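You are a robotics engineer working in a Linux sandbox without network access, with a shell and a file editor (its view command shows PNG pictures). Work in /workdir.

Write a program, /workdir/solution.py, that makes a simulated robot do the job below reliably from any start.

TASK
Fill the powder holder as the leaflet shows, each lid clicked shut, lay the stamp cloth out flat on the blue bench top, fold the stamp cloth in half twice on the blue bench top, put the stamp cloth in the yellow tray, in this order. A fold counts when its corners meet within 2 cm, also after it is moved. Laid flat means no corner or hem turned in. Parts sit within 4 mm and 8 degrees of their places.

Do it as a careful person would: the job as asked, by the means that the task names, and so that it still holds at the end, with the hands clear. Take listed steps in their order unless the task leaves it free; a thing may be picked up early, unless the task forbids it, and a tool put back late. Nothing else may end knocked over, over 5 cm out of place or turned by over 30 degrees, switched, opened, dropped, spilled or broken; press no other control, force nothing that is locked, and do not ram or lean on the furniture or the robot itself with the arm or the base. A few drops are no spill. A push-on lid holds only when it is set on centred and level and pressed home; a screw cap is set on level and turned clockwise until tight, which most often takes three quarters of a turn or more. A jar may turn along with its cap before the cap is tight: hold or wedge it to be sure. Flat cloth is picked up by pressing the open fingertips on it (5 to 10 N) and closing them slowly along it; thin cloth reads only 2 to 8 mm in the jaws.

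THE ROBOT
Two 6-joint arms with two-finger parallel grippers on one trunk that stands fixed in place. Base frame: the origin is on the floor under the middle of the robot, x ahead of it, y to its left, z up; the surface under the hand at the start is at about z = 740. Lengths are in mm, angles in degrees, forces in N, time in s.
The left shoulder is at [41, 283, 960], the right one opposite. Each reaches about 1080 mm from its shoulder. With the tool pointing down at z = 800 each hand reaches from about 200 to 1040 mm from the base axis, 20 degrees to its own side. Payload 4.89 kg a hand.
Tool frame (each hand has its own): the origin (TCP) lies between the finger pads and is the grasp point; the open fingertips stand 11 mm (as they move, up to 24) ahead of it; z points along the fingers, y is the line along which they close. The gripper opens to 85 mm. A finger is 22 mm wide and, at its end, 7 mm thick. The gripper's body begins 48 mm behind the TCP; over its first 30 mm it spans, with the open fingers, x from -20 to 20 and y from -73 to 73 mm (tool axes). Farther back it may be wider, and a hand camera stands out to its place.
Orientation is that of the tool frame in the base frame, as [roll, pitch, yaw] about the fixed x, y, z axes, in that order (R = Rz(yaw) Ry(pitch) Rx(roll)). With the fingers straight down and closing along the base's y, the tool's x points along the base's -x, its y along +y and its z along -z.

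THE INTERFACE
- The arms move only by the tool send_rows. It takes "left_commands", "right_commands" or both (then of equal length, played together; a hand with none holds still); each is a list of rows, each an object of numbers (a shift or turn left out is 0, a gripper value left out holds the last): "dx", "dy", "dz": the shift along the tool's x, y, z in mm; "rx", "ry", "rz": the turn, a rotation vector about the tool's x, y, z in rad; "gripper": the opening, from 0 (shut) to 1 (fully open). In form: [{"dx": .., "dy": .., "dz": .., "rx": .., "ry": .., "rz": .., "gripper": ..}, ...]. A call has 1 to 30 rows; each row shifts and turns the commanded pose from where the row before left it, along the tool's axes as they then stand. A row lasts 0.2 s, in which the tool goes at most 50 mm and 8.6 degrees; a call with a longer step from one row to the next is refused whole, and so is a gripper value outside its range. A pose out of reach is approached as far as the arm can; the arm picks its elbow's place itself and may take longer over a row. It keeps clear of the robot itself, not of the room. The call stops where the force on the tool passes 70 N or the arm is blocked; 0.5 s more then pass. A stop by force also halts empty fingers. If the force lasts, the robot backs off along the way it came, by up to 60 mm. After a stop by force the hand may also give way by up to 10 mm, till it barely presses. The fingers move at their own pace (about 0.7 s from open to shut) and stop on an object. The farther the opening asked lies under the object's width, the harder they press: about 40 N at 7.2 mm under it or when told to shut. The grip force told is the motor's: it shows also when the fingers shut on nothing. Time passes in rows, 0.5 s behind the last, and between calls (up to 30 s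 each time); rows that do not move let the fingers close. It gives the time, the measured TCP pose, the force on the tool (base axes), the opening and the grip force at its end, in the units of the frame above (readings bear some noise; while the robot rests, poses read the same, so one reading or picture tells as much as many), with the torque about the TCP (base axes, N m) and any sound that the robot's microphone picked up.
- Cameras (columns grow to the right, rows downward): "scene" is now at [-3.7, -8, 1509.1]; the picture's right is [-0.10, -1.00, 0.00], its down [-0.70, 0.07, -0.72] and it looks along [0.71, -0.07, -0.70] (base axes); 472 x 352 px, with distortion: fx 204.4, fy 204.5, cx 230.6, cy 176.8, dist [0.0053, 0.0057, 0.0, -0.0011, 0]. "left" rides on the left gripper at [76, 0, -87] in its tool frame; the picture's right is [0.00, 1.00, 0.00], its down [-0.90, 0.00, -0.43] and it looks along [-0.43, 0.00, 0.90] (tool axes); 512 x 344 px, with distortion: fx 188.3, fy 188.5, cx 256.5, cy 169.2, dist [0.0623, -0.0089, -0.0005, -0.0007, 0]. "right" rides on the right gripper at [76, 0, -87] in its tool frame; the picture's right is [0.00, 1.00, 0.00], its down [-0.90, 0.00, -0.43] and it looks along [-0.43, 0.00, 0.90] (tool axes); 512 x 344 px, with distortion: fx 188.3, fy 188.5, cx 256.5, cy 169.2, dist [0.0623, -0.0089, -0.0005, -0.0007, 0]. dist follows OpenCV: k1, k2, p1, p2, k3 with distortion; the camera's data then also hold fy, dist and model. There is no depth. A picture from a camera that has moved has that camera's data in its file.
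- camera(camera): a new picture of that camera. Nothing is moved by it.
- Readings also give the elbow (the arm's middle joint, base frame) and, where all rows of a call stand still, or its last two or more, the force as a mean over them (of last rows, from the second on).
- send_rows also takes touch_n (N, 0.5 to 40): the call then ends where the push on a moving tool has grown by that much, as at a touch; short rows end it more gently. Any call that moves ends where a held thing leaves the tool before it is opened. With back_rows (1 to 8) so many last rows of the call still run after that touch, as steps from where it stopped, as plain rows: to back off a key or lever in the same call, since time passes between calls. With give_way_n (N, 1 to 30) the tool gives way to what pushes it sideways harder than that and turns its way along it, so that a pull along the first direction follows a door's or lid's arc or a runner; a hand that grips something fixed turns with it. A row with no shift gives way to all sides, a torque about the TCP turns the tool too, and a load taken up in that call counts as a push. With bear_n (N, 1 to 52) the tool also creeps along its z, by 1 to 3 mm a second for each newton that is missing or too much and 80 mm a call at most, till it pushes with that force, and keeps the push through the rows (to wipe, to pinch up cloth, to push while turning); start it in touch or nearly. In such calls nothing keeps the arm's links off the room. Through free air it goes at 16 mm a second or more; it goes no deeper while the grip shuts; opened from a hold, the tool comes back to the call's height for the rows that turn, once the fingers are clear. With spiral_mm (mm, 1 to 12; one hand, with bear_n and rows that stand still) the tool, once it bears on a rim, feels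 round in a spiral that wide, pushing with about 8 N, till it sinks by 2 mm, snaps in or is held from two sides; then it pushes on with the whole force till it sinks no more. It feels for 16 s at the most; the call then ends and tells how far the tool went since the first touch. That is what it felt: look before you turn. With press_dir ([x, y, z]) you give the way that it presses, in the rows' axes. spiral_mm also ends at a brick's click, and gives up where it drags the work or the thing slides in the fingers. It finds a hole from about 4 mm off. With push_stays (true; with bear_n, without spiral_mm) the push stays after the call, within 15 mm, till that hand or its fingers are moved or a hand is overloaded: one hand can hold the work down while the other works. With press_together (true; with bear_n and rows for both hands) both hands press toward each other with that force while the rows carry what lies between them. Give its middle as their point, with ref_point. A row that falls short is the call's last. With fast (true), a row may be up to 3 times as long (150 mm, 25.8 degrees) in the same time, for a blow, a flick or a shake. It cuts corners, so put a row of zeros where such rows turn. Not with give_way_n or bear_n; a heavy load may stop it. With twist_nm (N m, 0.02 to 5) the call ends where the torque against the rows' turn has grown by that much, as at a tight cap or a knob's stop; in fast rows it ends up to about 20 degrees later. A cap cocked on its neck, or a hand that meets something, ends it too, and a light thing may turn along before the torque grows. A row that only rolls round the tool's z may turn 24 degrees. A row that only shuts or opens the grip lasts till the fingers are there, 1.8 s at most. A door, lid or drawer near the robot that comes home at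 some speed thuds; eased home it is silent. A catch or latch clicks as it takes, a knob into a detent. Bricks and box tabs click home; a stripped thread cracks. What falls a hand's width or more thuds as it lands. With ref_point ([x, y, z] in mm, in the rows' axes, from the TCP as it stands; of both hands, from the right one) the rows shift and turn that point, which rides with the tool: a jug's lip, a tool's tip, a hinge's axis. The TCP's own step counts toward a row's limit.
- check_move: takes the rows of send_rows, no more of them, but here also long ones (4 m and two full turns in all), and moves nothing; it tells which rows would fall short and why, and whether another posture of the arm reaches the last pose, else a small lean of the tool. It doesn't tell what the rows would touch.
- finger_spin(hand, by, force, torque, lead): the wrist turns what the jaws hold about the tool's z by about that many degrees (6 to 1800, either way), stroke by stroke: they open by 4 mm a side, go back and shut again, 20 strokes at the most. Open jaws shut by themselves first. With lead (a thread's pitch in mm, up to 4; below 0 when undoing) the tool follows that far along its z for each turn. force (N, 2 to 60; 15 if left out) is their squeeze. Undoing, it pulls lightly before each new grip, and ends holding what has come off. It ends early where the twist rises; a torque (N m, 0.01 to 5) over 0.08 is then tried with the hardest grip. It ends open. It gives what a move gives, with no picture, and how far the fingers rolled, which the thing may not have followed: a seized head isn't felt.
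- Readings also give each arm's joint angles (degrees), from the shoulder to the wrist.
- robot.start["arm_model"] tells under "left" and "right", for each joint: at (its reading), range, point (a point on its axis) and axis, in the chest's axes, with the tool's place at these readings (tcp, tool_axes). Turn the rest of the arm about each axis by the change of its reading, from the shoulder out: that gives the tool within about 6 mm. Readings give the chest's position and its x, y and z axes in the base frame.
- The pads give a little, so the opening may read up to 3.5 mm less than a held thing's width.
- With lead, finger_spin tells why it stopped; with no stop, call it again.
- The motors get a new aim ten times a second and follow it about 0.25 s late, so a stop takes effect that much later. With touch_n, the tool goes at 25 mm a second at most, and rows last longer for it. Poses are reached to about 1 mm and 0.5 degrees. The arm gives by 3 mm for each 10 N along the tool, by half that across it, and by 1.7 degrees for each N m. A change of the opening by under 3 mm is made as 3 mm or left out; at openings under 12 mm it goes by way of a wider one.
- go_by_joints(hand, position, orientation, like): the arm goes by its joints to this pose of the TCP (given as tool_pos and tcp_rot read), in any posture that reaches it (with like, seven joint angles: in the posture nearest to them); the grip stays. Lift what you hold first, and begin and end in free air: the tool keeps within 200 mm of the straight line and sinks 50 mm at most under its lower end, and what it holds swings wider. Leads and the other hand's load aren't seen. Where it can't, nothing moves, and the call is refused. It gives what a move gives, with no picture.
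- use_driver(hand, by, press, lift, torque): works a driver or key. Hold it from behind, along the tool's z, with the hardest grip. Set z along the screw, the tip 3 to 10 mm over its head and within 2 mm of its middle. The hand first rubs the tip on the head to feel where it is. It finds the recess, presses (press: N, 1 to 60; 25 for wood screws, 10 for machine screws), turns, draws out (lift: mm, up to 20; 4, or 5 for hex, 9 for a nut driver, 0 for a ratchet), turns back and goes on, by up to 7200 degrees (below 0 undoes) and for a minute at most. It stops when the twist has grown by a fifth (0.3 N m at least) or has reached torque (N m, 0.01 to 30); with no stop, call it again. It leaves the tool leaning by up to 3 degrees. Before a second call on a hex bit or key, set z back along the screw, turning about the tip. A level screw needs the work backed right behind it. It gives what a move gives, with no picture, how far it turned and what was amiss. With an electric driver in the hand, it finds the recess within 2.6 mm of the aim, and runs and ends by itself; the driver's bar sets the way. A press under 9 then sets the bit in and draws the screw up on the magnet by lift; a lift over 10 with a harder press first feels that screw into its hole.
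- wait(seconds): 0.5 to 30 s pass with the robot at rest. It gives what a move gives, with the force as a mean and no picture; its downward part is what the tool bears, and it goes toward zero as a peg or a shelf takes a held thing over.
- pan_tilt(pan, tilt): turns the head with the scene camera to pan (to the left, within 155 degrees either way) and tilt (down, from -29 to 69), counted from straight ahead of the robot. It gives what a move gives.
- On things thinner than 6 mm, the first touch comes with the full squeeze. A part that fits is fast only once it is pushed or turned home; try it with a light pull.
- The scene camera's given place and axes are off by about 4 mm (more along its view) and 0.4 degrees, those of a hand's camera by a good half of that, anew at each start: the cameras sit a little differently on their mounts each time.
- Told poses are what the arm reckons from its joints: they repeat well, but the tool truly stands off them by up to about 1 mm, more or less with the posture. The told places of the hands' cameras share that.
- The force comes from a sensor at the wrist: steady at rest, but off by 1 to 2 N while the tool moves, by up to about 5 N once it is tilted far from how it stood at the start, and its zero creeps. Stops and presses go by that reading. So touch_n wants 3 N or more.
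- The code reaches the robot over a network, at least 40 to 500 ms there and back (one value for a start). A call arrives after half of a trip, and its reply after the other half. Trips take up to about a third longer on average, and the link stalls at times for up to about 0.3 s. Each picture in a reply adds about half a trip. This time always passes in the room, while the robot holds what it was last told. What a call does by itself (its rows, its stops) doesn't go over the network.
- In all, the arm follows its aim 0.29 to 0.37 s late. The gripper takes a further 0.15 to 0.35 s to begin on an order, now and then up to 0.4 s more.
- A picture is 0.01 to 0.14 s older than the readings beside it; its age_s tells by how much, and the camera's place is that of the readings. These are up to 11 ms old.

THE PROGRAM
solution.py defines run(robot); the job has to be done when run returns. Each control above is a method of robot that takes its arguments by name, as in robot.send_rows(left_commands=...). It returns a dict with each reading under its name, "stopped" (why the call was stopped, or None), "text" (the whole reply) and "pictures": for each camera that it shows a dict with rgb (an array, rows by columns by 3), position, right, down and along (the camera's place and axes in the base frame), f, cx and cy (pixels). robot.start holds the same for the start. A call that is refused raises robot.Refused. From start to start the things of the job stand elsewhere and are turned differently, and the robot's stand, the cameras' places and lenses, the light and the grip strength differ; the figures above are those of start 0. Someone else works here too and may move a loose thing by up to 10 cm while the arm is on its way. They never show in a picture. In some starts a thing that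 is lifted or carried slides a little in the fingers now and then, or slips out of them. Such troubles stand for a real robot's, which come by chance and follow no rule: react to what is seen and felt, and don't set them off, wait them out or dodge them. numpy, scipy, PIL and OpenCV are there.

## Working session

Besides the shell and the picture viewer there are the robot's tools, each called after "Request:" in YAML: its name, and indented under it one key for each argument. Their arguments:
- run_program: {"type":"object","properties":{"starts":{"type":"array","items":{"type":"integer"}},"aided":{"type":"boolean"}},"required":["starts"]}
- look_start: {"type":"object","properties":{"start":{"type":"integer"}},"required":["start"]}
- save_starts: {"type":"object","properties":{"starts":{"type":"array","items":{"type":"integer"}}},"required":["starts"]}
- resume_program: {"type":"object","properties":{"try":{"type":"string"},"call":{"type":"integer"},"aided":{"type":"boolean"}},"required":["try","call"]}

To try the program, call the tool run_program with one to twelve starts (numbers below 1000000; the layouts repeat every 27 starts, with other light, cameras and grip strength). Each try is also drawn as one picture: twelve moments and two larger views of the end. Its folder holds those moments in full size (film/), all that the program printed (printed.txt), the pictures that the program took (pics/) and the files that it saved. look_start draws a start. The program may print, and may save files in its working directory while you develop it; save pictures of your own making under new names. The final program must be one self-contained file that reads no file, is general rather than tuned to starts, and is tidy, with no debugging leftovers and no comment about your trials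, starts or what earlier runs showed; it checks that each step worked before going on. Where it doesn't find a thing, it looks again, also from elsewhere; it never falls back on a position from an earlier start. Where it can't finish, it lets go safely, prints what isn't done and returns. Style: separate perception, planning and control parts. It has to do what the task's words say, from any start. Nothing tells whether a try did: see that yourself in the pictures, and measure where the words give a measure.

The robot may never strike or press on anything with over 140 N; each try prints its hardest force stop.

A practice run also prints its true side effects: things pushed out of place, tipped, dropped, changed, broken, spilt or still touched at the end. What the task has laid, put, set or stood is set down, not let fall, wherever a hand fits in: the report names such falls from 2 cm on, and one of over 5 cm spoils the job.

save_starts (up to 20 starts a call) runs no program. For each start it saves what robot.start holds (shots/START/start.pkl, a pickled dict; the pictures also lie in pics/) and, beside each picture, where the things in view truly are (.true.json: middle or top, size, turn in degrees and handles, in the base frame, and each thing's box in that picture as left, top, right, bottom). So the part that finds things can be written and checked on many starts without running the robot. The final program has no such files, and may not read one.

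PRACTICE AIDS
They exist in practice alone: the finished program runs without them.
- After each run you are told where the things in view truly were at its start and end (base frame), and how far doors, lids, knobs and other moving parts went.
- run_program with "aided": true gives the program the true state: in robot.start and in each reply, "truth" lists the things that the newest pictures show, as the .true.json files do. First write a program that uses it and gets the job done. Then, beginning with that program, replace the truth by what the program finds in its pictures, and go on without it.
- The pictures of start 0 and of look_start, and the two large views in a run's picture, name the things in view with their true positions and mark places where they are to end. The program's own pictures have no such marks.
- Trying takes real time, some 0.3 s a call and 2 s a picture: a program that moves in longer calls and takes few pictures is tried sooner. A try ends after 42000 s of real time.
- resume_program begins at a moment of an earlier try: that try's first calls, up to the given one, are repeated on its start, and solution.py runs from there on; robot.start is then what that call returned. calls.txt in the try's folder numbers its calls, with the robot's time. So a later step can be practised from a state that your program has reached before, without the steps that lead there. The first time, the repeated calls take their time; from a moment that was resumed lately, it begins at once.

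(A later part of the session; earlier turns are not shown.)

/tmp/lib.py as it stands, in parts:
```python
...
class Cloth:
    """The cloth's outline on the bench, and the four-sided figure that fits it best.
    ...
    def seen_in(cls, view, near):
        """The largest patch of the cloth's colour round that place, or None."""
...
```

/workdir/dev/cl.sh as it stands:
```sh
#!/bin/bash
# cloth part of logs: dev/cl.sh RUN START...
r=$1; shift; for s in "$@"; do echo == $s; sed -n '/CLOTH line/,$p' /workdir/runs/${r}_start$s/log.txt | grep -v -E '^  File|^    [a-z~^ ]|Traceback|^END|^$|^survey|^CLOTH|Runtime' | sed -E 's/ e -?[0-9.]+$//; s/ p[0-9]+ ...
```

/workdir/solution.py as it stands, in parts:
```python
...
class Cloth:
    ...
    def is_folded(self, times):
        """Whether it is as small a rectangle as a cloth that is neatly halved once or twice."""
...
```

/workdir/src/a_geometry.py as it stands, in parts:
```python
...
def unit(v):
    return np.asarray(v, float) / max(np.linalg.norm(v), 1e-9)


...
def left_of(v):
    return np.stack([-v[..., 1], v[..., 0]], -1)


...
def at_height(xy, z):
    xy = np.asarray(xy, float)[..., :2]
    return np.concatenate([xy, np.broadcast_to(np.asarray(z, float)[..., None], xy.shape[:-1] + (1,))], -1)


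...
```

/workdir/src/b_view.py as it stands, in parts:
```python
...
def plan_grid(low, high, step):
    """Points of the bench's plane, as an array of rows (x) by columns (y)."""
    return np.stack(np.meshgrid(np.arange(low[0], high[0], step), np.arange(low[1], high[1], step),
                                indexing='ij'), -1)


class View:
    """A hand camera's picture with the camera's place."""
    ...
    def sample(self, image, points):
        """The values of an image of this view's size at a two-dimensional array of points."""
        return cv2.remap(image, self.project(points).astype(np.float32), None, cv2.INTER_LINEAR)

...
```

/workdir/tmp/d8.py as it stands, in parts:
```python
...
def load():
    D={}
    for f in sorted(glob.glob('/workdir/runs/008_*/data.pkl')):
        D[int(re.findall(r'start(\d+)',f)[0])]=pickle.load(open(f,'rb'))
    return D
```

```bash
cd /workdir && cat src/a_geometry.py; tail -32 runs/024_start653/calls.txt | head -5; grep -n "" runs/024_start653/calls.txt | sed -n '1,3p'; python3 tmp/folds.py 018 019 020 | cut -c1-170
```

```text
"""Fills the powder holder, then lays the stamp cloth flat, folds it twice and puts it in the tray.

The file runs from geometry over perception and planning to control. Lengths are in mm and angles in
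degrees, in the robot's base frame unless said otherwise.
"""
import collections
import contextlib
import itertools

import cv2
import numpy as np
from scipy import ndimage, optimize
from scipy.spatial.transform import Rotation

# ======================================================================================
# Geometry. A pose is [x, y, z, yaw, lean, cant]: at zero angles the fingers point down
# and close along y, with the camera on the robot's side; a negative lean swings the
# fingertips toward the camera's side.
# ======================================================================================

HANDS = ('left', 'right')
SIDE = {'left': 1.0, 'right': -1.0}
UP = np.array([0.0, 0.0, 1.0])
FINGERS_DOWN = np.diag([-1.0, 1.0, -1.0])
OPEN = 85.0


def unit(v):
    return np.asarray(v, float) / max(np.linalg.norm(v), 1e-9)


def wrap(degrees):
    return (degrees + 180.0) % 360.0 - 180.0


def heading(degrees):
    a = np.radians(degrees)
    return np.stack([np.cos(a), np.sin(a)], -1)


def bearing(v):
    v = np.asarray(v)
    return np.degrees(np.arctan2(v[..., 1], v[..., 0]))


def left_of(v):
    return np.stack([-v[..., 1], v[..., 0]], -1)


def turned(v, degrees):
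    way = heading(degrees)
    return np.asarray(v) * way[..., :1] + left_of(np.asarray(v)) * way[..., 1:]


def at_height(xy, z):
    xy = np.asarray(xy, float)[..., :2]
    return np.concatenate([xy, np.broadcast_to(np.asarray(z, float)[..., None], xy.shape[:-1] + (1,))], -1)


def axes_of(pose):
    """The tool's axes (as columns) for one pose or an array of poses."""
    angles = np.asarray(pose, float)[..., 3:] * [1, -1, 1]
    rotation = Rotation.from_euler('ZYX', angles.reshape(-1, 3), degrees=True).as_matrix()
    return (rotation @ FINGERS_DOWN).reshape(angles.shape[:-1] + (3, 3))


def pose_from(position, axes):
    angles = Rotation.from_matrix(axes @ FINGERS_DOWN).as_euler('ZYX', degrees=True)
    return np.concatenate([position, angles * [1, -1, 1]])


def pose_with(local, world, yaw, lean=0.0, cant=0.0):
    """The pose that brings the tool's point `local` to the point `world`."""
    angles = np.stack(np.broadcast_arrays(yaw, lean, cant), -1).astype(float)
    axes = axes_of(np.concatenate([np.zeros_like(angles), angles], -1))
    position = world - (axes @ np.asarray(local, float)[..., None])[..., 0]
    return np.concatenate(np.broadcast_arrays(position, angles), -1)


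def tip_pose(tip, pitch, yaw, lean=0.0, turn=0.0):
    """The pose with the shut fingertips at `tip`, pitched ahead from (yaw, lean), then turned about the vertical."""
    axes = axes_of([0, 0, 0, turn, pitch, 0]) @ FINGERS_DOWN @ axes_of([0, 0, 0, yaw, lean, 0])
    return pose_from(np.asarray(tip, float) - tip_ahead(0) * axes[:, 2], axes)


def shifted(pose, dx=0.0, dy=0.0, dz=0.0):
    return np.asarray(pose, float) + [dx, dy, dz, 0, 0, 0]


def tip_ahead(opening):
    """How far the fingertips stand ahead of the TCP."""
    return float(np.interp(opening, [0, 15, 30, 45, 60, 72, 85], [23.9, 24.1, 23.2, 21.6, 18.6, 15.3, 10.7]))


def arm_posture(hand, pose):
    """Stretch of the arm (mm), roll of its last joint, bearing of its plane, and its two wrist points."""
    pose = np.asarray(pose, float)
    axes = axes_of(pose)
    shoulder = np.array([60.0, 420.0 * SIDE[hand], 960.0])
    outer = pose[..., :3] - 242.0 * axes[..., 2]
    span = outer - shoulder
    aside = np.arcsin(np.minimum(1.0, 134.0 / np.hypot(span[..., 0], span[..., 1])))
    plane = bearing(span) + SIDE[hand] * np.degrees(aside)
    link = np.cross(axes[..., 2], at_height(heading(plane + 90), 0.0))
    link /= np.linalg.norm(link, axis=-1, keepdims=True)
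    inner = outer - 100.0 * link
    ahead = ((inner - shoulder)[..., :2] * heading(plane)).sum(-1)
    roll = np.degrees(np.arctan2((np.cross(link, axes[..., 0]) * axes[..., 2]).sum(-1),
                                 -(link * axes[..., 0]).sum(-1)))
    return np.hypot(ahead, inner[..., 2] - shoulder[2]), roll, plane, inner, outer


def unwound(hand, pose):
    """The same pose, its yaw counted so that going between two such poses keeps the roll in range."""
    pose = np.array(pose, float)
    _, roll, plane, _, _ = arm_posture(hand, pose)
    pose[..., 3] = roll + plane + wrap(pose[..., 3] - roll - plane)
    return pose


def wrist_bend(hand, pose):
    """The reading of the first wrist joint, which grows as the fingers point ahead close to the robot."""
    stretch, _, plane, inner, outer = arm_posture(hand, pose)
    chord = np.arccos(np.clip((inner[..., 2] - 960.0) / stretch, -1, 1))
    forearm = chord + np.arccos(np.clip((stretch ** 2 + 392.0 ** 2 - 425.0 ** 2) / (2 * 392.0 * stretch), -1, 1))
    link = outer - inner
    return np.degrees(forearm + np.arctan2(link[..., 2], (link[..., :2] * heading(plane)).sum(-1)))


def within_reach(hand, pose, spare=0.0):
    stretch, roll, _, _, _ = arm_posture(hand, pose)
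    return (stretch < 808.0 - spare) & (np.abs(roll) < 170.0 - spare / 3) & (wrist_bend(hand, pose) < 265.0)


class Block:
    """Something that stands on the bench: an upright box with rounded corners."""

    def __init__(self, centre, top, half=(0.0, 0.0), turn=0.0, radius=0.0):
        self.centre, self.top, self.turn, self.radius = np.array(centre[:2], float), top, turn, radius
        self.half = np.array(half, float)

    def at(self, local):
        """Where points given along and across the box lie."""
        return self.centre + turned(np.asarray(local, float), self.turn)

    def gap(self, points):
        """Distance from the outline, seen from above."""
        beyond = np.abs(turned(np.asarray(points)[..., :2] - self.centre, -self.turn)) - self.half
        return np.linalg.norm(np.maximum(beyond, 0), axis=-1) + np.minimum(beyond.max(-1), 0) - self.radius

    def distance(self, points):
        return np.hypot(np.maximum(self.gap(points), 0), np.maximum(points[..., 2] - self.top, 0))


class Heap(Block):
    """A block with the convex outline of some points."""

    def __init__(self, points, top):
        super().__init__(points.mean(0), top)
        hull = cv2.approxPolyDP(cv2.convexHull(np.float32(points)), 3.0, True)[:, 0]
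        outward = heading(bearing(np.roll(hull, -1, 0) - hull) - 90)
        self.outward = outward * np.sign(outward[0] @ (hull[0] - self.centre))
        self.limits = (self.outward * hull).sum(1)

    def gap(self, points):
        return (np.asarray(points)[..., :2] @ self.outward.T - self.limits).max(-1)
415 1026.7 s send_rows
416 1028.9 s send_rows
417 1031.5 s send_rows
418 1033.6 s send_rows
419 1035.2 s send_rows
1:1 2.5 s send_rows
2:2 2.9 s camera
3:3 3.6 s camera
fold 1
018 606 [294, 245] w 244 242 z0 [-6 -5] [3 1] D(x,out,z) [[-8, 5, 13], [-2, -2, 2]] farmove [[2, 0], [0, 0]] [16.  3.]
018 606 [294, 246] w 242 243 z0 [-11  -1] [1 4] D(x,out,z) [[-9, 2, 11], [1, -1, 2]] farmove [[0, 0], [0, 0]] [14.  2.]
018 607 [294, 248] w 245 239 z0 [-6 -5] [1 2] D(x,out,z) [[-6, 9, 6], [-5, -3, 1]] farmove [[1, 0], [1, 0]] [12.  6.]
018 608 [296, 244] w 292 296 z0 [ -3 -10] [4 1] D(x,out,z) [[-6, 2, 7], [7, -11, 13]] farmove [[-1, -8], [0, -8]] [ 9. 18.]
018 608 [292, 246] w 243 243 z0 [-6 -3] [ 3 11] D(x,out,z) [[-8, -2, 1], [-9, 4, -2]] farmove [[1, 0], [2, 1]] [ 8. 10.]
018 609 [296, 247] w 243 238 z0 [-8 -5] [1 9] D(x,out,z) [[-27, -2, 6], [-21, 16, 3]] farmove [[18, 1], [25, 8]] [28. 27.]
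018 609 [292, 245] w 246 242 z0 [-3 -9] [5 6] D(x,out,z) [[-6, -1, 1], [-5, 6, -1]] farmove [[1, 1], [5, 2]] [6. 8.]
018 610 [295, 242] w 243 245 z0 [ 1 -5] [1 2] D(x,out,z) [[-8, 3, 6], [-1, -1, 2]] farmove [[-1, 0], [1, 0]] [10.  2.]
018 611 [295, 242] w 244 241 z0 [ 0 -5] [2 2] D(x,out,z) [[-8, 2, 7], [-13, -1, 1]] farmove [[2, 0], [1, 1]] [11. 13.]
018 611 [297, 246] w 246 244 z0 [-3  1] [4 2] D(x,out,z) [[-9, 1, 6], [-11, 1, 0]] farmove [[1, 0], [0, 0]] [11. 11.]
018 612 [299, 245] w 245 246 z0 [-6  1] [2 1] D(x,out,z) [[-1, -1, 4], [1, 1, 8]] farmove [[0, 0], [4, 0]] [4. 8.]
018 613 [295, 245] w 237 241 z0 [-1 -3] [1 3] D(x,out,z) [[-7, -4, 9], [-1, 6, 11]] farmove [[0, -1], [0, 0]] [12. 13.]
018 614 [294, 242] w 294 295 z0 [-2 -6] [2 1] D(x,out,z) [[-6, -3, 3], [-7, 2, 4]] farmove [[2, -1], [0, 0]] [7. 8.]
018 615 [295, 245] w 243 243 z0 [-7 -2] [1 1] D(x,out,z) [[0, 0, 2], [-1, 2, 3]] farmove [[4, 0], [1, 0]] [2. 4.]
018 615 [297, 243] w 245 246 z0 [-4 -3] [1 1] D(x,out,z) [[2, -4, 5], [-1, 2, 2]] farmove [[0, 0], [0, 0]] [7. 3.]
018 616 [294, 244] w 294 296 z0 [ 2 -1] [2 3] D(x,out,z) [[-16, 3, 4], [-6, -2, 1]] farmove [[7, -1], [0, 0]] [17.  6.]
018 623 [296, 246] w 290 296 z0 [ 7 -1] [3 1] D(x,out,z) [[-13, 0, 5], [-2, -1, 3]] farmove [[1, -1], [0, 0]] [14.  4.]
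018 623 [299, 244] w 243 246 z0 [2 1] [1 2] D(x,out,z) [[-9, 0, 2], [-8, -1, 3]] farmove [[3, -1], [0, -1]] [9. 9.]
019 617 [297, 247] w 245 235 z0 [ 4 10] [7 1] D(x,out,z) [[2, 7, 14], [1, -1, 1]] farmove [[6, 4], [10, 1]] [16.  2.]
019 617 [292, 245] w 243 244 z0 [6 1] [1 4] D(x,out,z) [[0, -3, 6], [-1, 1, 1]] farmove [[6, -1], [2, -1]] [7. 2.]
019 618 [295, 244] w 294 294 z0 [ 0 -3] [2 1] D(x,out,z) [[-5, -3, 8], [-2, 3, 7]] farmove [[0, 0], [1, 0]] [10.  8.]
019 618 [298, 244] w 242 245 z0 [ 1 -9] [3 1] D(x,out,z) [[3, 0, 3], [-13, -10, 11]] farmove [[4, 0], [8, 0]] [ 4. 20.]
019 619 [295, 247] w 245 235 z0 [ 1 -7] [9 3] D(x,out,z) [[-3, 10, 11], [3, -5, 3]] farmove [[1, 1], [7, -2]] [15.  7.]
019 620 [295, 245] w 289 285 z0 [ 3 -7] [13  6] D(x,out,z) [[-5, 4, 0], [-8, 1, 5]] farmove [[17, 1], [0, 0]] [6. 9.]
019 621 [293, 244] w 243 236 z0 [-2  1] [ 9 14] D(x,out,z) [[1, 4, 8], [6, 1, 4]] farmove [[1, 1], [5, 0]] [9. 7.]
019 622 [296, 243] w 287 295 z0 [12  0] [2 3] D(x,out,z) [[1, 0, 2], [1, 0, 12]] farmove [[2, -1], [4, 0]] [ 2. 12.]
019 624 [295, 245] w 293 295 z0 [7 4] [4 1] D(x,out,z) [[-2, -1, 6], [3, 2, 3]] farmove [[1, 0], [0, 0]] [6. 5.]
019 624 [291, 245] w 244 236 z0 [ 1 -9] [10  3] D(x,out,z) [[4, 3, 5], [-14, -2, 7]] farmove [[2, 1], [7, 0]] [ 7. 16.]
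019 625 [294, 246] w 288 295 z0 [8 2] [4 2] D(x,out,z) [[-11, 0, -1], [-2, -1, 2]] farmove [[5, 0], [0, 0]] [11.  3.]
019 625 [290, 242] w 242 242 z0 [-10   0] [2 1] D(x,out,z) [[-19, -9, 9], [-4, 1, 5]] farmove [[6, 2], [-4, 1]] [23.  6.]
019 626 [296, 247] w 293 286 z0 [ 1 -7] [13  4] D(x,out,z) [[3, 9, 9], [-5, 0, 5]] farmove [[12, -3], [0, 0]] [13.  7.]
019 627 [288, 243] w 242 234 z0 [-9 -6] [12  1] D(x,out,z) [[-10, 6, 13], [-8, 4, 15]] farmove [[4, 2], [6, 2]] [17. 17.]
019 628 [296, 245] w 245 237 z0 [-8  5] [10  3] D(x,out,z) [[0, 6, 7], [-2, 0, 2]] farmove [[2, 1], [2, 1]] [9. 3.]
019 628 [288, 246] w 240 243 z0 [ 1 -3] [1 8] D(x,out,z) [[-31, -1, 12], [-26, 3, 3]] farmove [[25, 0], [26, 2]] [33. 26.]
019 629 [295, 246] w 237 242 z0 [-5 -5] [2 1] D(x,out,z) [[-9, -9, 14], [-5, 6, 15]] farmove [[0, 0], [5, 0]] [19. 17.]
020 631 [294, 244] w 293 296 z0 [ 0 -7] [4 2] D(x,out,z) [[-3, -2, 7], [2, 1, 1]] farmove [[1, -1], [6, 0]] [8. 2.]
020 632 [299, 245] w 242 244 z0 [ 1 -1] [4 2] D(x,out,z) [[-3, -2, 4], [-2, 1, 5]] farmove [[9, -1], [0, 0]] [5. 5.]
020 633 [294, 241] w 286 292 z0 [8 3] [10  1] D(x,out,z) [[-7, -3, 0], [-2, -1, 2]] farmove [[4, 0], [1, 1]] [8. 3.]
020 637 [289, 246] w 248 243 z0 [ 0 -2] [4 1] D(x,out,z) [[2, -8, 8], [-7, 5, 2]] farmove [[2, 0], [4, -1]] [11.  9.]
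020 638 [297, 244] w 244 242 z0 [-1  2] [1 1] D(x,out,z) [[-5, 2, 4], [-3, 5, 8]] farmove [[3, -1], [0, 0]] [ 7. 10.]
020 638 [295, 247] w 289 289 z0 [ 4 -1] [10  6] D(x,out,z) [[-2, 2, 6], [0, 2, 2]] farmove [[2, 0], [4, 2]] [7. 3.]
020 639 [297, 245] w 242 241 z0 [ 2 12] [1 1] D(x,out,z) [[-2, 6, 7], [1, 0, 1]] farmove [[11, -2], [11, 0]] [9. 1.]
020 640 [293, 246] w 291 295 z0 [1 4] [1 2] D(x,out,z) [[-8, 3, 2], [-3, -1, 1]] farmove [[0, -1], [3, 0]] [9. 3.]
fold 2
018 608 [292, 122] side 1.0 [[-4.0, 4.0, 1.0], [-2.0, -5.0, 5.0], [-11.0, 1.0, 9.0]] max 14.0 [149, 128, 146, 125] 9 [243,53,10,0,2.4] [242,-23,9,0,2.4]
018 610 [243, 147] side 1.0 [[-1.0, -1.0, 2.0], [0.0, -7.0, 5.0], [-5.0, 1.0, 7.0]] max 10.0 [150, 123, 152, 123] 4 [198,66,11,-1,2.9] [195,-35,10,0,2.4]
018 611 [244, 147] side 1.0 [[2.0, -11.0, 0.0], [-7.0, -14.0, 1.0], [-13.0, -8.0, 7.0]] max 17.0 [152, 124, 154, 125] 7 [192,60,10,-21,2.5] [187,-39,9,-21,2.5]
018 613 [244, 146] side 1.0 [[5.0, -1.0, 4.0], [9.0, -5.0, 4.0], [9.0, 1.0, 9.0]] max 13.0 [150, 124, 150, 122] 4 [205,62,12,-20,2.3] [201,-38,10,-20,2.3]
018 614 [291, 121] side 1.0 [[3.0, -7.0, 1.0], [-2.0, -11.0, 3.0], [-4.0, -3.0, 2.0]] max 12.0 [150, 126, 149, 129] 5 [246,63,12,0,2.3] [243,-12,10,0,2.3]
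018 615 [243, 145] side 1.0 [[2.0, 0.0, 2.0], [6.0, -4.0, 2.0], [6.0, -4.0, 5.0]] max 9.0 [150, 124, 153, 124] 5 [198,52,9,-21,2.3] [198,-49,9,-20,2.3]
018 616 [294, 122] side 1.0 [[-2.0, -6.0, 1.0], [1.0, -34.0, 4.0], [-8.0, -16.0, 3.0]] max 34.0 [148, 137, 145, 128] 12 [244,57,12,0,2.4] [247,-18,11,0,2.4]
018 623 [299, 123] side 1.0 [[-1.0, -2.0, 4.0], [-12.0, -11.0, 8.0], [-19.0, -2.0, 5.0]] max 20.0 [152, 122, 146, 130] 4 [239,64,10,-11,2.4] [252,-12,12,-11,2.9]
019 617 [248, 146] side 1.0 [[-1.0, 2.0, 1.0], [12.0, 1.0, 7.0], [-9.0, -5.0, 15.0]] max 23.0 [148, 123, 152, 127] 5 [209,66,10,-11,2.9] [207,-33,10,-10,2.3]
019 617 [243, 147] side 1.0 [[1.0, -1.0, 1.0], [13.0, -1.0, 0.0], [12.0, 0.0, 10.0]] max 16.0 [149, 122, 150, 121] 3 [208,64,12,-20,2.3] [203,-35,11,-21,2.3]
019 618 [291, 122] side 1.0 [[4.0, -2.0, 1.0], [8.0, -7.0, 2.0], [7.0, -2.0, 4.0]] max 11.0 [150, 126, 152, 125] 5 [249,53,10,-10,2.7] [244,-24,10,-10,2.4]
019 618 [243, 150] side 1.0 [[-5.0, -8.0, 15.0], [67.0, -54.0, 0.0], [57.0, -52.0, 8.0]] max 87.0 [141, 165, 170, 130] 21 [202,57,11,-20,2.4] [192,-45,11,-20,3.2]
019 619 [244, 146] side 1.0 [[-4.0, 2.0, 2.0], [14.0, -5.0, 0.0], [3.0, -2.0, 9.0]] max 19.0 [151, 126, 150, 124] 7 [214,61,11,-21,2.3] [204,-40,10,-21,2.3]
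019 620 [295, 121] side 1.0 [[2.0, -7.0, 3.0], [4.0, -9.0, 4.0], [-5.0, -5.0, 12.0]] max 14.0 [150, 126, 148, 127] 8 [255,49,11,-11,3.2] [246,-27,9,-11,2.4]
019 621 [246, 148] side 1.0 [[2.0, 2.0, 2.0], [19.0, 8.0, 0.0], [10.0, 6.0, 4.0]] max 21.0 [154, 128, 149, 135] 13 [213,66,12,-10,2.9] [210,-37,15,-10,3.1]
019 622 [299, 126] side 1.0 [[1.0, 3.0, 3.0], [11.0, 1.0, 4.0], [9.0, 2.0, 5.0]] max 12.0 [152, 126, 148, 123] 4 [258,59,12,0,2.3] [259,-18,12,0,2.3]
019 624 [286, 121] side 1.0 [[2.0, 2.0, 2.0], [16.0, -6.0, 0.0], [14.0, -1.0, 5.0]] max 17.0 [151, 125, 150, 126] 6 [257,49,10,-10,2.3] [249,-28,13,-10,2.7]
019 624 [245, 151] side 1.0 [[-4.0, -13.0, 8.0], [11.0, -3.0, 11.0], [6.0, -5.0, 15.0]] max 18.0 [148, 128, 150, 124] 5 [208,61,11,-11,2.7] [205,-38,11,-10,2.3]
019 625 [294, 120] side 1.0 [[0.0, -2.0, 2.0], [-1.0, -1.0, 5.0], [2.0, -12.0, 8.0]] max 15.0 [146, 127, 146, 125] 6 [253,30,12,-1,2.7] [244,-43,10,0,2.7]
019 626 [292, 123] side 1.0 [[0.0, -4.0, 4.0], [11.0, -10.0, 3.0], [-5.0, -18.0, 6.0]] max 20.0 [150, 125, 152, 129] 11 [259,51,10,-10,2.7] [253,-25,10,-10,2.4]
019 627 [249, 145] side 1.0 [[4.0, -5.0, 5.0], [7.0, -9.0, 5.0], [-3.0, -3.0, 10.0]] max 13.0 [150, 131, 151, 119] 9 [209,60,12,-10,2.9] [200,-38,10,-11,2.6]
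019 628 [242, 147] side 1.0 [[0.0, -2.0, 2.0], [12.0, -9.0, 0.0], [5.0, -10.0, 4.0]] max 15.0 [151, 124, 151, 123] 8 [197,68,7,-21,2.4] [196,-33,9,-20,9.6]
019 629 [248, 146] side 1.0 [[6.0, -2.0, 1.0], [4.0, -5.0, 3.0], [4.0, 1.0, 6.0]] max 7.0 [150, 124, 153, 125] 4 [207,70,12,-11,3.2] [208,-30,12,-10,2.3]
020 637 [244, 154] side 1.0 [[7.0, -6.0, 2.0], [5.0, -13.0, 3.0], [3.0, -10.0, 10.0]] max 14.0 [147, 120, 148, 118] 6 [196,50,12,-21,3.1] [193,-42,14,-20,2.4]
020 638 [246, 143] side -1.0 [[3.0, 4.0, 7.0], [2.0, 4.0, 8.0], [-2.0, -3.0, 12.0]] max 13.0 [152, 124, 151, 123] 4 [199,-11,11,-11,2.9] [192,-109,11,-10,2.4]
020 638 [298, 122] side -1.0 [[3.0, 2.0, 0.0], [12.0, 9.0, -2.0], [11.0, 7.0, 4.0]] max 15.0 [148, 123, 151, 129] 7 [255,-32,10,-1,2.4] [241,-106,10,0,2.4]
020 639 [244, 148] side 1.0 [[-1.0, 3.0, 1.0], [6.0, -1.0, 8.0], [-1.0, 0.0, 14.0]] max 14.0 [149, 125, 150, 124] 5 [208,59,12,-20,2.9] [197,-42,10,-20,2.5]
020 640 [297, 122] side 1.0 [[-1.0, -2.0, 1.0], [-16.0, -4.0, 6.0], [-18.0, 3.0, 9.0]] max 20.0 [148, 129, 150, 124] 5 [238,49,11,-11,2.5] [235,-27,12,-10,2.5]
```

```bash
cd /workdir && cat > tmp/band0.py <<'EOF'
import sys, glob, pickle, numpy as np
exec(''.join(open(f).read() for f in sorted(glob.glob('/workdir/src/*.py'))))
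data=[]
for f in sorted(glob.glob('runs/0[12][0-9]_start*/pic_*.pkl')):
    if int(f[5:8])<15: continue
    p=pickle.load(open(f,'rb')); t=p['truth'].get('stamp cloth')
    if not t or abs(p['pic']['position'][2]-1127)>12: continue
    q=np.array(t['own_corners']); d=np.linalg.norm(q[:,None]-q,axis=-1)
    near=(d<45).sum(1)
    if near.min()<2 or t['lies_open']>0.6: continue
    v=View(p['pic'],p['cast'],p['mount'])
    tray=p['truth'].get('yellow tray'); intray = tray is not None and np.linalg.norm(np.array(tray['centre'][:2])-t['centre'][:2])<70
    c=Cloth.seen_in(v,np.array(t['centre'][:2]),747 if intray else 742)
    if c is None or not c.whole: continue
    k=2 if near.min()==4 else 1
    if abs(c.spread-[0,.5,.255][k])>0.04: continue
    data.append(dict(f=f,k=k,intray=intray,q=q,top=t['top_z'],centre=t['centre'],ok=c.is_folded(k)))
pickle.dump(data,open('tmp/band.pkl','wb'))
print(len(data),[sum(d['k']==k and d['intray']==i for d in data) for k,i in((1,0),(2,0),(2,1))])
EOF
time python3 tmp/band0.py
```

```text
259 [np.int64(135), np.int64(101), np.int64(23)]
real	1m13.782s
user	0m57.469s
sys	0m10.856s
```

```bash
cd /workdir && cat > tmp/band1.py <<'EOF'
import sys, glob, pickle, numpy as np
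exec(''.join(open(f).read() for f in sorted(glob.glob('/workdir/src/*.py'))))
data=pickle.load(open('tmp/band.pkl','rb')); out=[]
for d in data:
    p=pickle.load(open(d['f'],'rb')); v=View(p['pic'],p['cast'],p['mount']); z=747 if d['intray'] else 742
    c=Cloth.seen_in(v,np.array(d['centre'][:2]),z); q=d['q']
    for k in range(4):
        own=np.linalg.norm(q[:,:2]-c.corners[k],axis=1)<45
        if not own.any(): continue
        for s,(a,b) in enumerate(((k,(k+1)%4),(k,(k-1)%4))):
            along=unit(c.corners[b]-c.corners[a]); inward=left_of(along)*(1 if s==0 else -1)
            if d['k']==1 and not (np.linalg.norm(q[:,:2]-c.corners[b],axis=1)<45).any(): continue
            g=plan_grid((-10,-10),(70,50),1.0)
            pts=c.corners[k]+g[...,:1]*along+g[...,1:]*inward
            im=v.sample(v.colour,at_height(pts,z)); rgb=v.sample(v.rgb,at_height(pts,z))
            loc=np.c_[(q[own,:2]-c.corners[k])@along,(q[own,:2]-c.corners[k])@inward,q[own,2]-z]
            out.append(dict(d,im=im,rgb=rgb,loc=loc,side=c.sides[a if s==0 else b],sides=c.sides,gaps=c.gaps,corner=k,s=s,spread=c.spread))
pickle.dump(out,open('tmp/band1.pkl','wb')); print(len(out))
EOF
python3 tmp/band1.py; cat > tmp/band2.py <<'EOF'
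import pickle, numpy as np, cv2, sys
from scipy import ndimage
out=pickle.load(open('tmp/band1.pkl','rb'))
K=int(sys.argv[1]); tiles=[]
sel=[o for o in out if o['k']==K and o['ok']]
def err(o):
    l=o['loc']; return l[:,1].max()-l[:,1].min()
sel.sort(key=lambda o:-err(o))
sel=sel[:44]+sel[44::max(1,(len(sel)-44)//16)][:16]
for o in sel:
    b=o['im'][...,2]; b=b-np.median(b[20:,35:]); im=np.uint8(np.clip(150+b*450,0,255)); im=cv2.cvtColor(cv2.resize(im,None,fx=2.5,fy=2.5),cv2.COLOR_GRAY2BGR)
    for l in o['loc']: cv2.circle(im,(int((l[1]+10)*2.5),int((l[0]+10)*2.5)),2,(0,int(np.clip(l[2]*20,0,255)),255),-1)
    cv2.putText(im,o['f'][6:8]+o['f'][14:17]+' %d'%err(o)+('T' if o['intray'] else ''),(40,190),0,.45,(0,255,0),1); tiles.append(im)
while len(tiles)%10: tiles.append(tiles[0]*0)
cv2.imwrite('tmp/a.png',np.vstack([np.hstack(tiles[i:i+10]) for i in range(0,len(tiles),10)]))
EOF
python3 tmp/band2.py 1
```

```text
518
```

View /workdir/tmp/a.png

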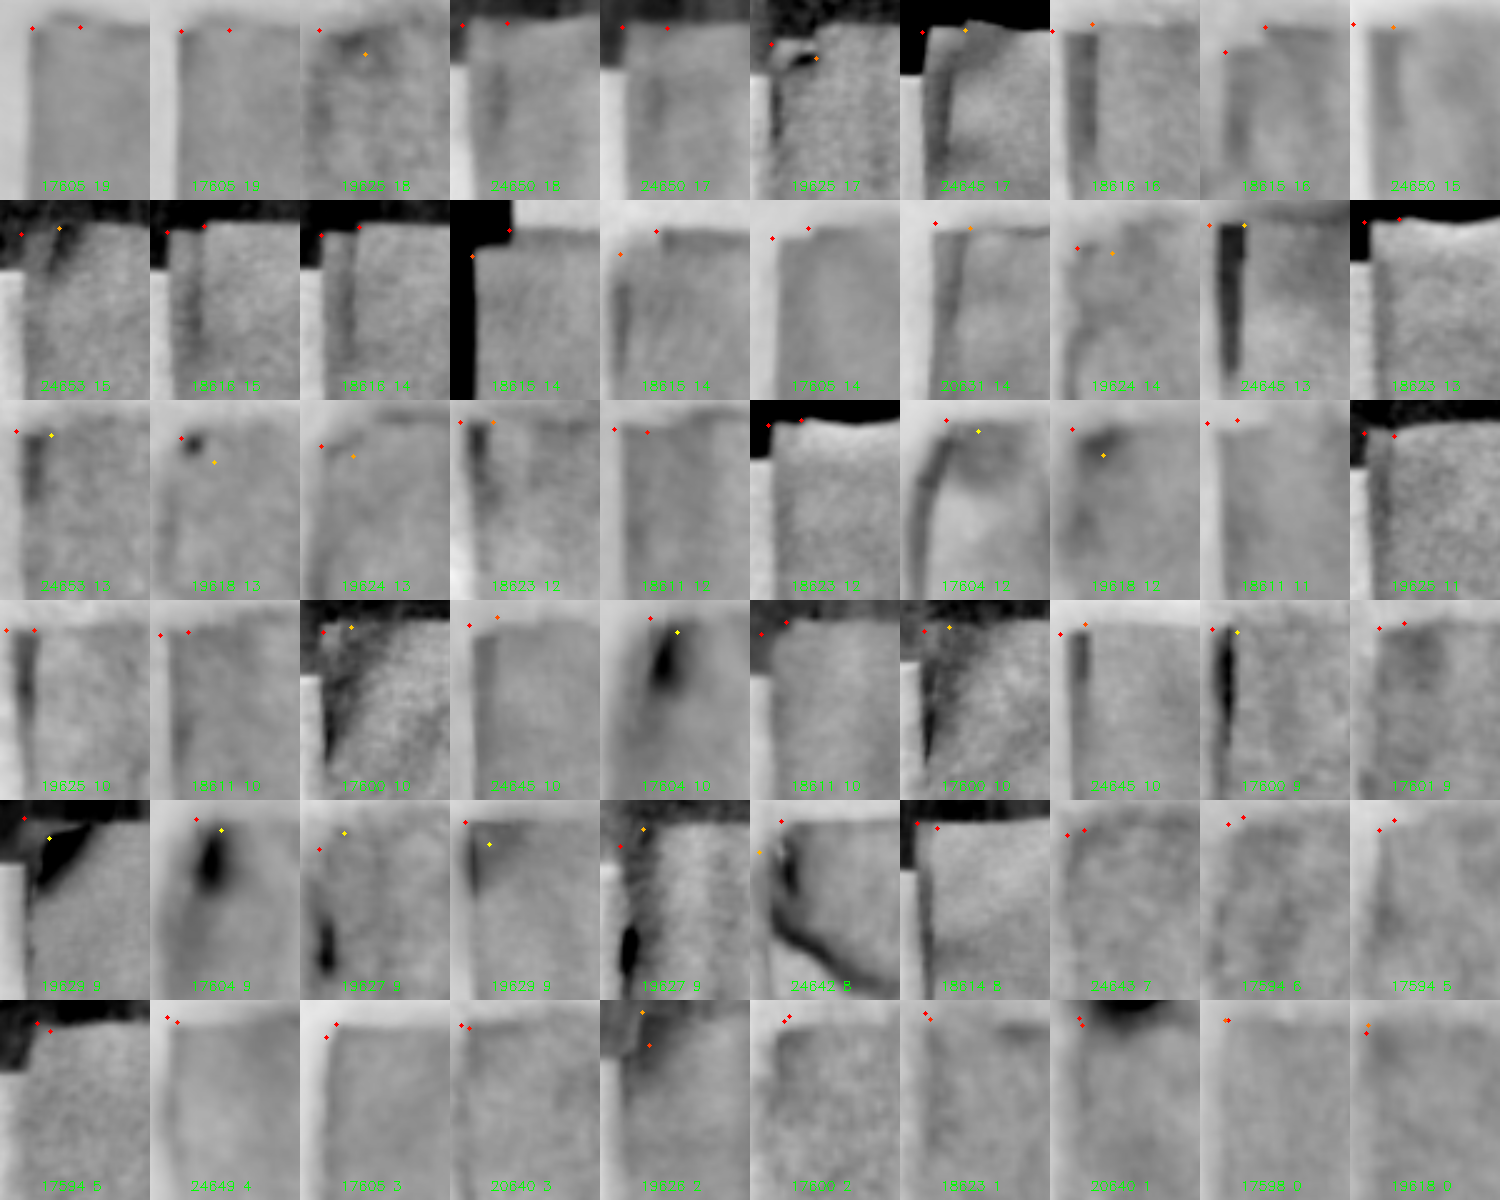

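```bash
cd /workdir && python3 tmp/band2.py 2; cat > tmp/band3.py <<'EOF'
import pickle, numpy as np, collections
out=pickle.load(open('tmp/band1.pkl','rb'))
seen={}
for o in out:
    if o['k']==2: seen[o['f']]=o
for f,o in sorted(seen.items(), key=lambda x:-np.linalg.norm(x[1]['q'][:,None]-x[1]['q'],axis=-1).max()):
    e=np.linalg.norm(o['q'][:,None]-o['q'],axis=-1).max()
    if o['intray'] or e>17: print(f[5:8],f[14:17],f[-7:-4],'T' if o['intray'] else ' ', 'ok' if o['ok'] else '--', round(e), o['sides'].round().astype(int).tolist(), o['gaps'].round().astype(int).tolist(), o['corner'], round(o['spread'],3), round(o['top']-740))
EOF
python3 tmp/band3.py
```

```text
024 647 064 T -- 37 [145, 142, 159, 115] [2, 7, 28, 3] 2 0.259 25
018 616 059   -- 34 [149, 138, 145, 128] [5, 12, 3, 2] 2 0.267 26
017 603 059   -- 33 [154, 136, 150, 128] [7, 10, 6, 3] 1 0.272 20
022 629 012 T ok 33 [147, 128, 149, 118] [8, 7, 3, 4] 1 0.252 29
019 629 062 T ok 32 [142, 114, 154, 118] [7, 3, 6, 6] 1 0.233 35
024 650 074 T -- 30 [150, 129, 159, 119] [3, 2, 16, 5] 2 0.26 31
020 640 057 T ok 29 [144, 126, 154, 120] [12, 1, 4, 6] 0 0.252 25
024 645 071 T ok 27 [146, 119, 149, 121] [4, 4, 12, 3] 2 0.244 33
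018 611 065 T -- 26 [174, 114, 149, 125] [17, 15, 1, 4] 1 0.255 32
017 601 059   -- 25 [147, 137, 153, 122] [7, 4, 8, 5] 1 0.268 23
017 601 062   -- 25 [151, 135, 155, 122] [9, 5, 6, 6] 1 0.271 23
017 601 066   -- 25 [147, 136, 152, 123] [7, 3, 9, 6] 1 0.267 23
017 601 069   -- 25 [151, 134, 154, 121] [8, 5, 7, 6] 1 0.27 23
017 601 073   -- 25 [147, 137, 153, 122] [8, 4, 8, 6] 1 0.268 23
017 601 076   -- 25 [150, 135, 156, 122] [7, 5, 7, 6] 1 0.271 23
017 601 080   -- 25 [146, 136, 153, 123] [6, 3, 8, 5] 1 0.268 23
019 617 073   ok 23 [148, 122, 152, 128] [6, 2, 3, 3] 1 0.258 21
020 637 034 T ok 23 [154, 122, 150, 116] [8, 8, 3, 7] 1 0.247 35
024 650 069   ok 23 [148, 121, 148, 130] [4, 2, 4, 4] 2 0.255 32
020 640 054   ok 23 [151, 124, 150, 127] [4, 3, 5, 3] 2 0.26 22
019 617 075   ok 22 [152, 128, 146, 125] [3, 3, 4, 2] 3 0.259 21
017 594 061   -- 22 [147, 131, 152, 127] [1, 4, 4, 4] 1 0.266 16
017 604 059   -- 22 [159, 130, 153, 124] [4, 12, 9, 4] 2 0.271 20
019 619 055 T ok 22 [146, 122, 142, 120] [2, 7, 2, 11] 3 0.241 26
024 650 071   ok 21 [148, 121, 149, 130] [4, 2, 4, 4] 2 0.256 33
018 611 064   ok 21 [146, 125, 153, 127] [4, 5, 4, 6] 1 0.26 29
020 640 052   ok 21 [147, 128, 151, 125] [6, 2, 3, 5] 0 0.26 22
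019 626 062   ok 21 [152, 127, 152, 124] [4, 3, 10, 4] 2 0.262 17
019 628 067 T -- 21 [147, 120, 161, 123] [4, 8, 2, 15] 3 0.252 30
019 621 069   -- 21 [154, 127, 150, 135] [12, 5, 6, 3] 1 0.272 20
020 640 051   ok 20 [147, 129, 150, 124] [5, 2, 4, 5] 0 0.259 22
019 624 070   ok 20 [150, 126, 147, 128] [4, 3, 3, 2] 3 0.259 16
018 623 057   ok 20 [152, 122, 147, 130] [3, 2, 5, 3] 2 0.259 26
019 626 060   ok 20 [150, 126, 152, 129] [11, 2, 4, 4] 0 0.263 19
019 619 051   ok 19 [150, 126, 150, 123] [3, 7, 2, 3] 1 0.259 20
018 613 069 T ok 19 [141, 119, 145, 123] [2, 4, 2, 10] 3 0.238 34
024 645 066   ok 19 [148, 123, 149, 127] [2, 4, 5, 3] 2 0.256 30
019 619 054   ok 19 [152, 124, 149, 128] [3, 4, 2, 5] 3 0.261 20
019 619 053   ok 19 [150, 127, 151, 125] [3, 6, 2, 4] 1 0.261 20
019 624 068   ok 18 [148, 128, 150, 124] [2, 3, 5, 2] 1 0.259 17
024 645 068   ok 18 [149, 126, 148, 123] [4, 3, 1, 4] 0 0.256 31
019 617 092   ok 18 [147, 124, 150, 125] [1, 2, 4, 4] 1 0.255 21
018 613 068   ok 18 [150, 126, 149, 124] [2, 5, 3, 3] 1 0.258 19
019 624 071 T -- 18 [160, 125, 148, 120] [4, 12, 4, 8] 1 0.256 27
017 600 062 T ok 18 [145, 119, 155, 125] [2, 3, 2, 11] 3 0.25 22
020 638 033   ok 17 [149, 122, 152, 123] [2, 6, 2, 4] 1 0.254 19
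024 642 057   ok 17 [151, 124, 150, 130] [3, 4, 4, 11] 0 0.263 20
019 624 056   ok 17 [150, 125, 150, 126] [6, 2, 2, 2] 0 0.259 18
020 638 036 T -- 17 [159, 119, 144, 118] [7, 8, 2, 4] 1 0.244 32
024 643 071 T ok 15 [145, 120, 156, 123] [2, 6, 5, 8] 3 0.249 32
024 651 070 T ok 14 [147, 122, 140, 120] [2, 6, 3, 4] 1 0.24 21
024 649 062 T ok 13 [150, 117, 147, 126] [6, 3, 3, 8] 0 0.249 24
024 644 087 T ok 13 [152, 120, 145, 121] [4, 6, 2, 5] 1 0.246 28
024 648 066 T ok 13 [148, 121, 141, 119] [3, 5, 3, 3] 1 0.239 22
018 610 060 T ok 11 [148, 116, 144, 119] [5, 4, 2, 5] 1 0.236 27
024 642 071 T ok 11 [146, 123, 151, 121] [3, 3, 7, 3] 2 0.249 28
024 646 057 T ok 10 [145, 124, 149, 116] [3, 2, 4, 3] 2 0.244 19
023 629 012 T ok 9 [151, 122, 145, 119] [3, 5, 4, 4] 1 0.245 23
```

View /workdir/tmp/a.png

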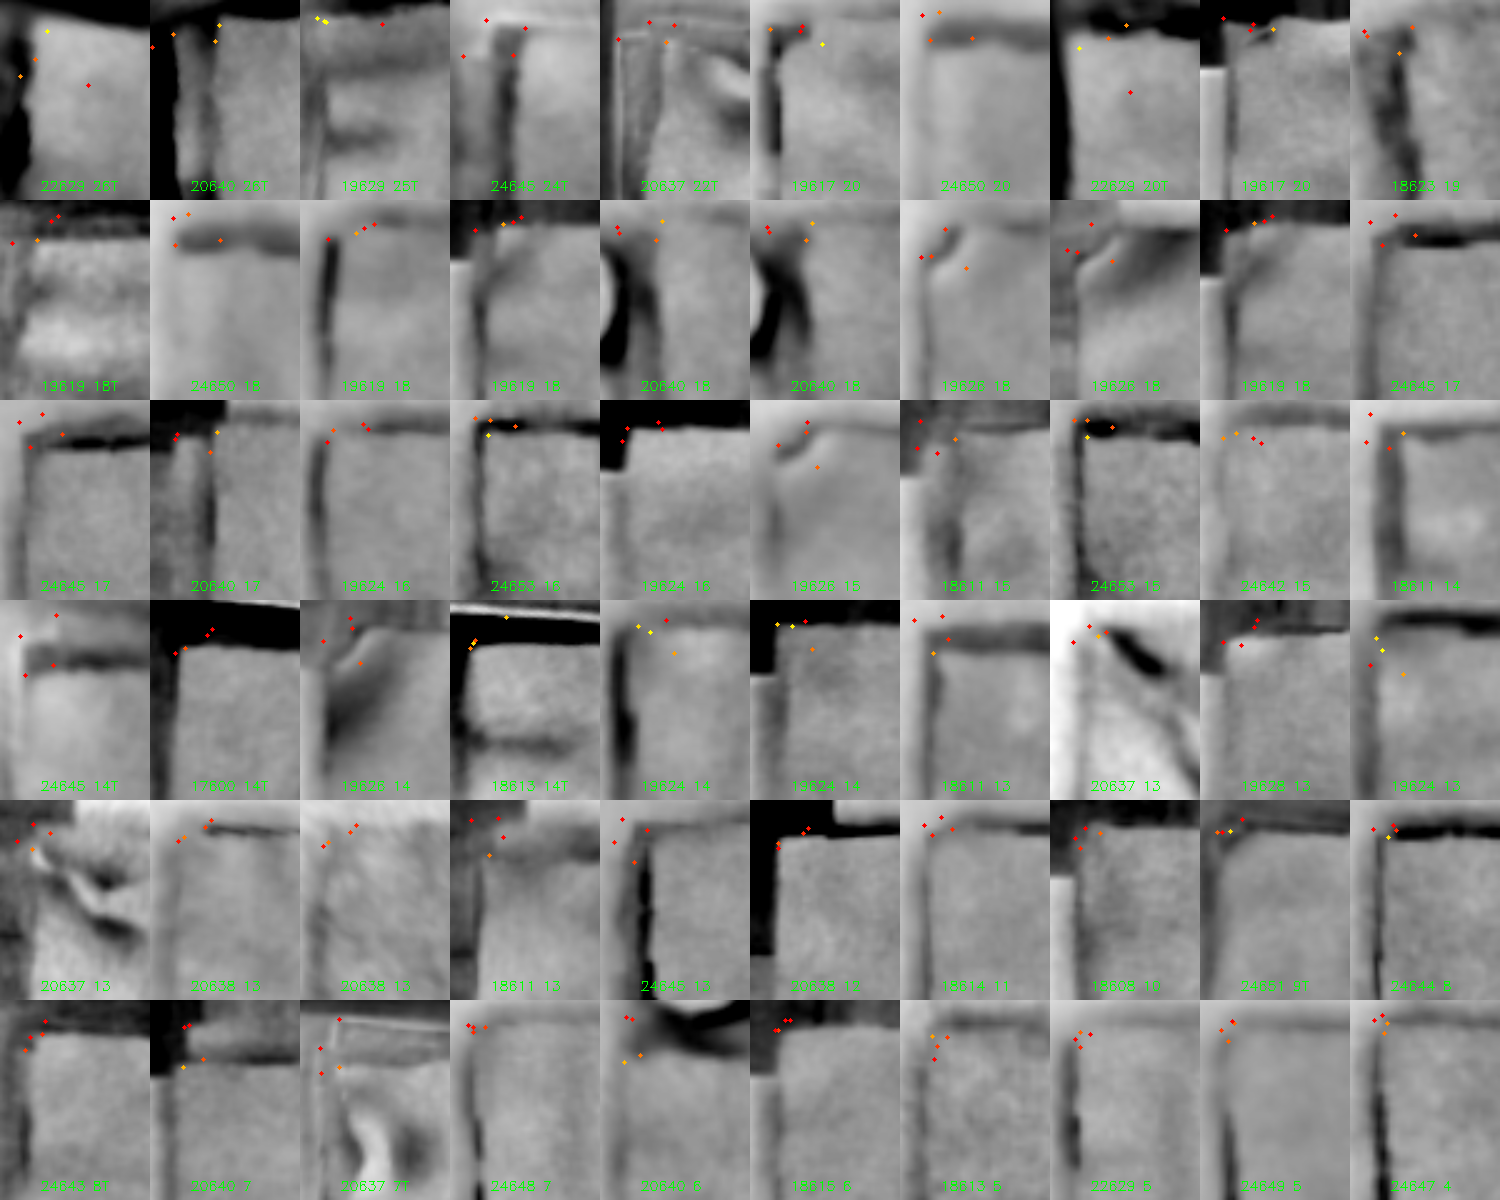

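```bash
cd /workdir && grep -n -i "trim" dev/g_cloth_01*.txt | cut -c1-220; grep -n -i "trim" runs/020_start631/*.py 2>/dev/null | head -3; ls runs/020_start631 | head -20; python3 tmp/folds.py 016 017 | cut -c1-170
```

```text
1448:FOLD_TRIMS = (1.5, -4.5)  # a single hem that is let go falls short; a doubled one falls farther
1699:        trim = [FOLD_TRIMS[self.folds], 0]
1700:        carries = {hand: at_height(end + (tips[hand][:2] - start) * [-1, 1] + trim, BENCH_Z + 10) - tips[hand]
calls.txt
film
film.png
log.txt
pic_001.pkl
pic_002.pkl
pic_003.pkl
pic_004.pkl
pic_005.pkl
pic_006.pkl
pic_007.pkl
pic_008.pkl
pic_009.pkl
pic_010.pkl
pic_011.pkl
pic_012.pkl
pic_013.pkl
pic_014.pkl
pic_015.pkl
pic_016.pkl
fold 1
fold 2
```

```bash
cd /workdir && for r in 017_start600 018_start606 019_start617 020_start631; do echo $r; f=$(ls runs/$r/*.py); grep -n -A14 "def fold(self" $f | grep -E "carries|insets|trim|short" | cut -c1-200; grep -n -E "^FOLD_(WAY|TRIM|SHORT|OVER)|^[A-Z_]*(TRIM|SHORT)" $f | cut -c1-200; done; grep -h -A3 -E "^FOLD" runs/017_start60[0-5]/log.txt | head -0; dev/cl.sh 017 605 | head -40 | cut -c1-190
```

```text
017_start600
1361:SHORT = 2.0  # a hem that is let go falls this much farther than it stood out of the fingers
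018_start606
1654-        insets = {hand: 28 if self.folds and SIDE[hand] * heading(self.open_sides[0])[1] < 0 else 18 for hand in HANDS}
1655-        tips, pitch = self.take({hand: end[1] - insets[hand] * SIDE[hand] for hand, end in zip(HANDS, near)}, splay)
1656-        carries = {hand: at_height(end + (tips[hand][:2] - start) * [-1, 1] - [SHORT, 0], BENCH_Z + 10) - tips[hand]
1660-            points = tips[hand] + FOLD_WAY[:, :1] * carries[hand] + FOLD_WAY[:, 1:] * carries[hand][0] * UP
906:FOLD_WAY = np.array([[0, 0.05], [0.04, 0.1], [0.12, 0.18], [0.22, 0.27], [0.32, 0.34], [0.42, 0.38], [0.52, 0.37],
1415:SHORT = 2.0  # a hem that is let go falls this much farther than it stood out of the fingers
019_start617
1687-        insets = {hand: 28 if self.folds and SIDE[hand] * heading(self.open_sides[0])[1] < 0 else 18 for hand in HANDS}
1688-        tips, pitch = self.take({hand: end[1] - insets[hand] * SIDE[hand] for hand, end in zip(HANDS, near)}, splay)
1689-        carries = {hand: at_height(end + (tips[hand][:2] - start) * [-1, 1] + [OVERSHOOT, 0], BENCH_Z + 10) - tips[hand]
1693-            points = tips[hand] + FOLD_WAY[:, :1] * carries[hand] + FOLD_WAY[:, 1:] * carries[hand][0] * UP
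925:FOLD_WAY = np.array([[0, 0.05], [0.04, 0.1], [0.12, 0.18], [0.22, 0.27], [0.32, 0.34], [0.42, 0.38], [0.52, 0.37],
020_start631
1697-        insets = {hand: 28 if self.folds and SIDE[hand] * heading(self.open_sides[0])[1] < 0 else 18 for hand in HANDS}
1698-        tips, pitch = self.take({hand: end[1] - insets[hand] * SIDE[hand] for hand, end in zip(HANDS, near)}, splay)
1699-        trim = [FOLD_TRIMS[self.folds], 0]
1700-        carries = {hand: at_height(end + (tips[hand][:2] - start) * [-1, 1] + trim, BENCH_Z + 10) - tips[hand]
1704-            points = tips[hand] + FOLD_WAY[:, :1] * carries[hand] + FOLD_WAY[:, 1:] * carries[hand][0] * UP
928:FOLD_WAY = np.array([[0, 0.05], [0.04, 0.1], [0.12, 0.18], [0.22, 0.27], [0.32, 0.34], [0.42, 0.38], [0.52, 0.37],
1448:FOLD_TRIMS = (1.5, -4.5)  # a single hem that is let go falls short; a doubled one falls farther
== 605
L00 t463 0.328 [211,26,207,212] g41 | [[158,-85,11],[223,-129,1],[195,-279,1],[15,-187,1]] o0.34 h52 d [79,152,202,175,197,215]
  pinch ('heap',[[871,-120],[829,-258]],[[-23,20],[125,0]])
  trail 150 -> 212 220 [2.3,2.3] [2.3,2.3]
L01 t504 0.905 [285,203,293,250] g27 | [[24,193,1],[204,131,1],[247,-110,4],[8,-101,1]] o0.9 h33 d [190,244,239,294,376,303]
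LAY_BY_HEM
  tow [-38,0] 3
L02 t518 0.944 [282,238,292,240] g26 | [[-22,192,-4],[198,138,1],[219,-100,1],[-23,-100,-3]] o0.95 h23 d [226,238,242,292,378,324]
  take 65 [2.3,2.7] [2,0]
  trail 252 -> 255 219 [2,2] [2,2]
L03 t547 1.010 [294,246,293,246] g6 | [[260,169,1],[15,165,11],[13,-126,4],[259,-124,1]] o1 h11 d [245,291,246,293,384,378]
FOLD
  tow [-29,0] 0
L04 t560 1.006 [296,245,292,245] g4 | [[233,168,1],[-13,165,9],[-17,-125,1],[230,-126,1]] o1 h9 d [246,290,247,294,385,379]
  take 65 [1.6,1.6] [5,2]
L05 t581 0.521 [296,121,300,130] g6 | [[223,169,1],[231,172,3],[257,-122,1],[238,-124,1]] o0.53 h17 d [8,295,19,293,292,296]
LAY_BY_HEM
  tow [-144,0] -4
L06 t598 0.513 [298,124,299,123] g6 | [[89,162,1],[97,165,3],[105,-131,1],[86,-132,1]] o0.52 h11 d [8,296,19,294,293,297]
  take 65 [3.1,12.1] [3,2]
  trail 263 -> 267 219 [2.3,11.7] [2.3,2.3]
L07 t628 0.514 [296,118,302,127] g6 | [[141,178,2],[137,173,1],[126,-123,3],[120,-117,3]] o0.51 h12 d [6,296,8,295,301,290]
  pinch ('hem',[[819,161],[806,-110]],[[-91,0],[85,0]])
  trail 260 -> 272 194 [2.7,2.7] [2.7,2.7]
L08 t665 0.881 [298,214,291,214] g3 | [[195,172,5],[9,163,3],[13,-127,4],[197,-126,8]] o0.89 h8 d [186,290,184,298,350,344]
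LAY_BY_HEM
  tow [-31,0] -1
L09 t680 0.878 [297,215,291,212] g3 | [[168,168,5],[-19,163,1],[-21,-127,3],[165,-129,7]] o0.9 h7 d [187,290,186,297,350,345]
  take 65 [2,2] [1,2]
  trail 253 -> 256 219 [1.6,1.6] [1.6,1.6]
L10 t708 1.016 [295,247,297,244] g3 | [[-4,168,1],[244,169,1],[246,-126,3],[0,-131,1]] o1 h7 d [248,295,246,299,385,386]
  shove [14,0] 0
L11 t719 1.007 [298,243,293,244] g3 | [[8,164,1],[255,169,1],[258,-127,2],[11,-129,1]] o1 h6 d [247,296,247,293,383,385]
FOLD
  tow [-28,0] -1
L12 t733 1.007 [296,245,291,245] g3 | [[-18,164,0],[230,166,1],[230,-131,2],[-18,-129,-1]] o1 h7 d [248,297,248,293,385,385]
  take 65 [1.6,1.6] [2,1]
L13 t755 0.450 [300,108,303,106] g5 | [[192,167,6],[233,165,1],[234,-130,1],[194,-130,11]] o0.47 h15 d [41,295,41,297,299,297]
LAY_BY_HEM
  tow [-147,0] 0
```

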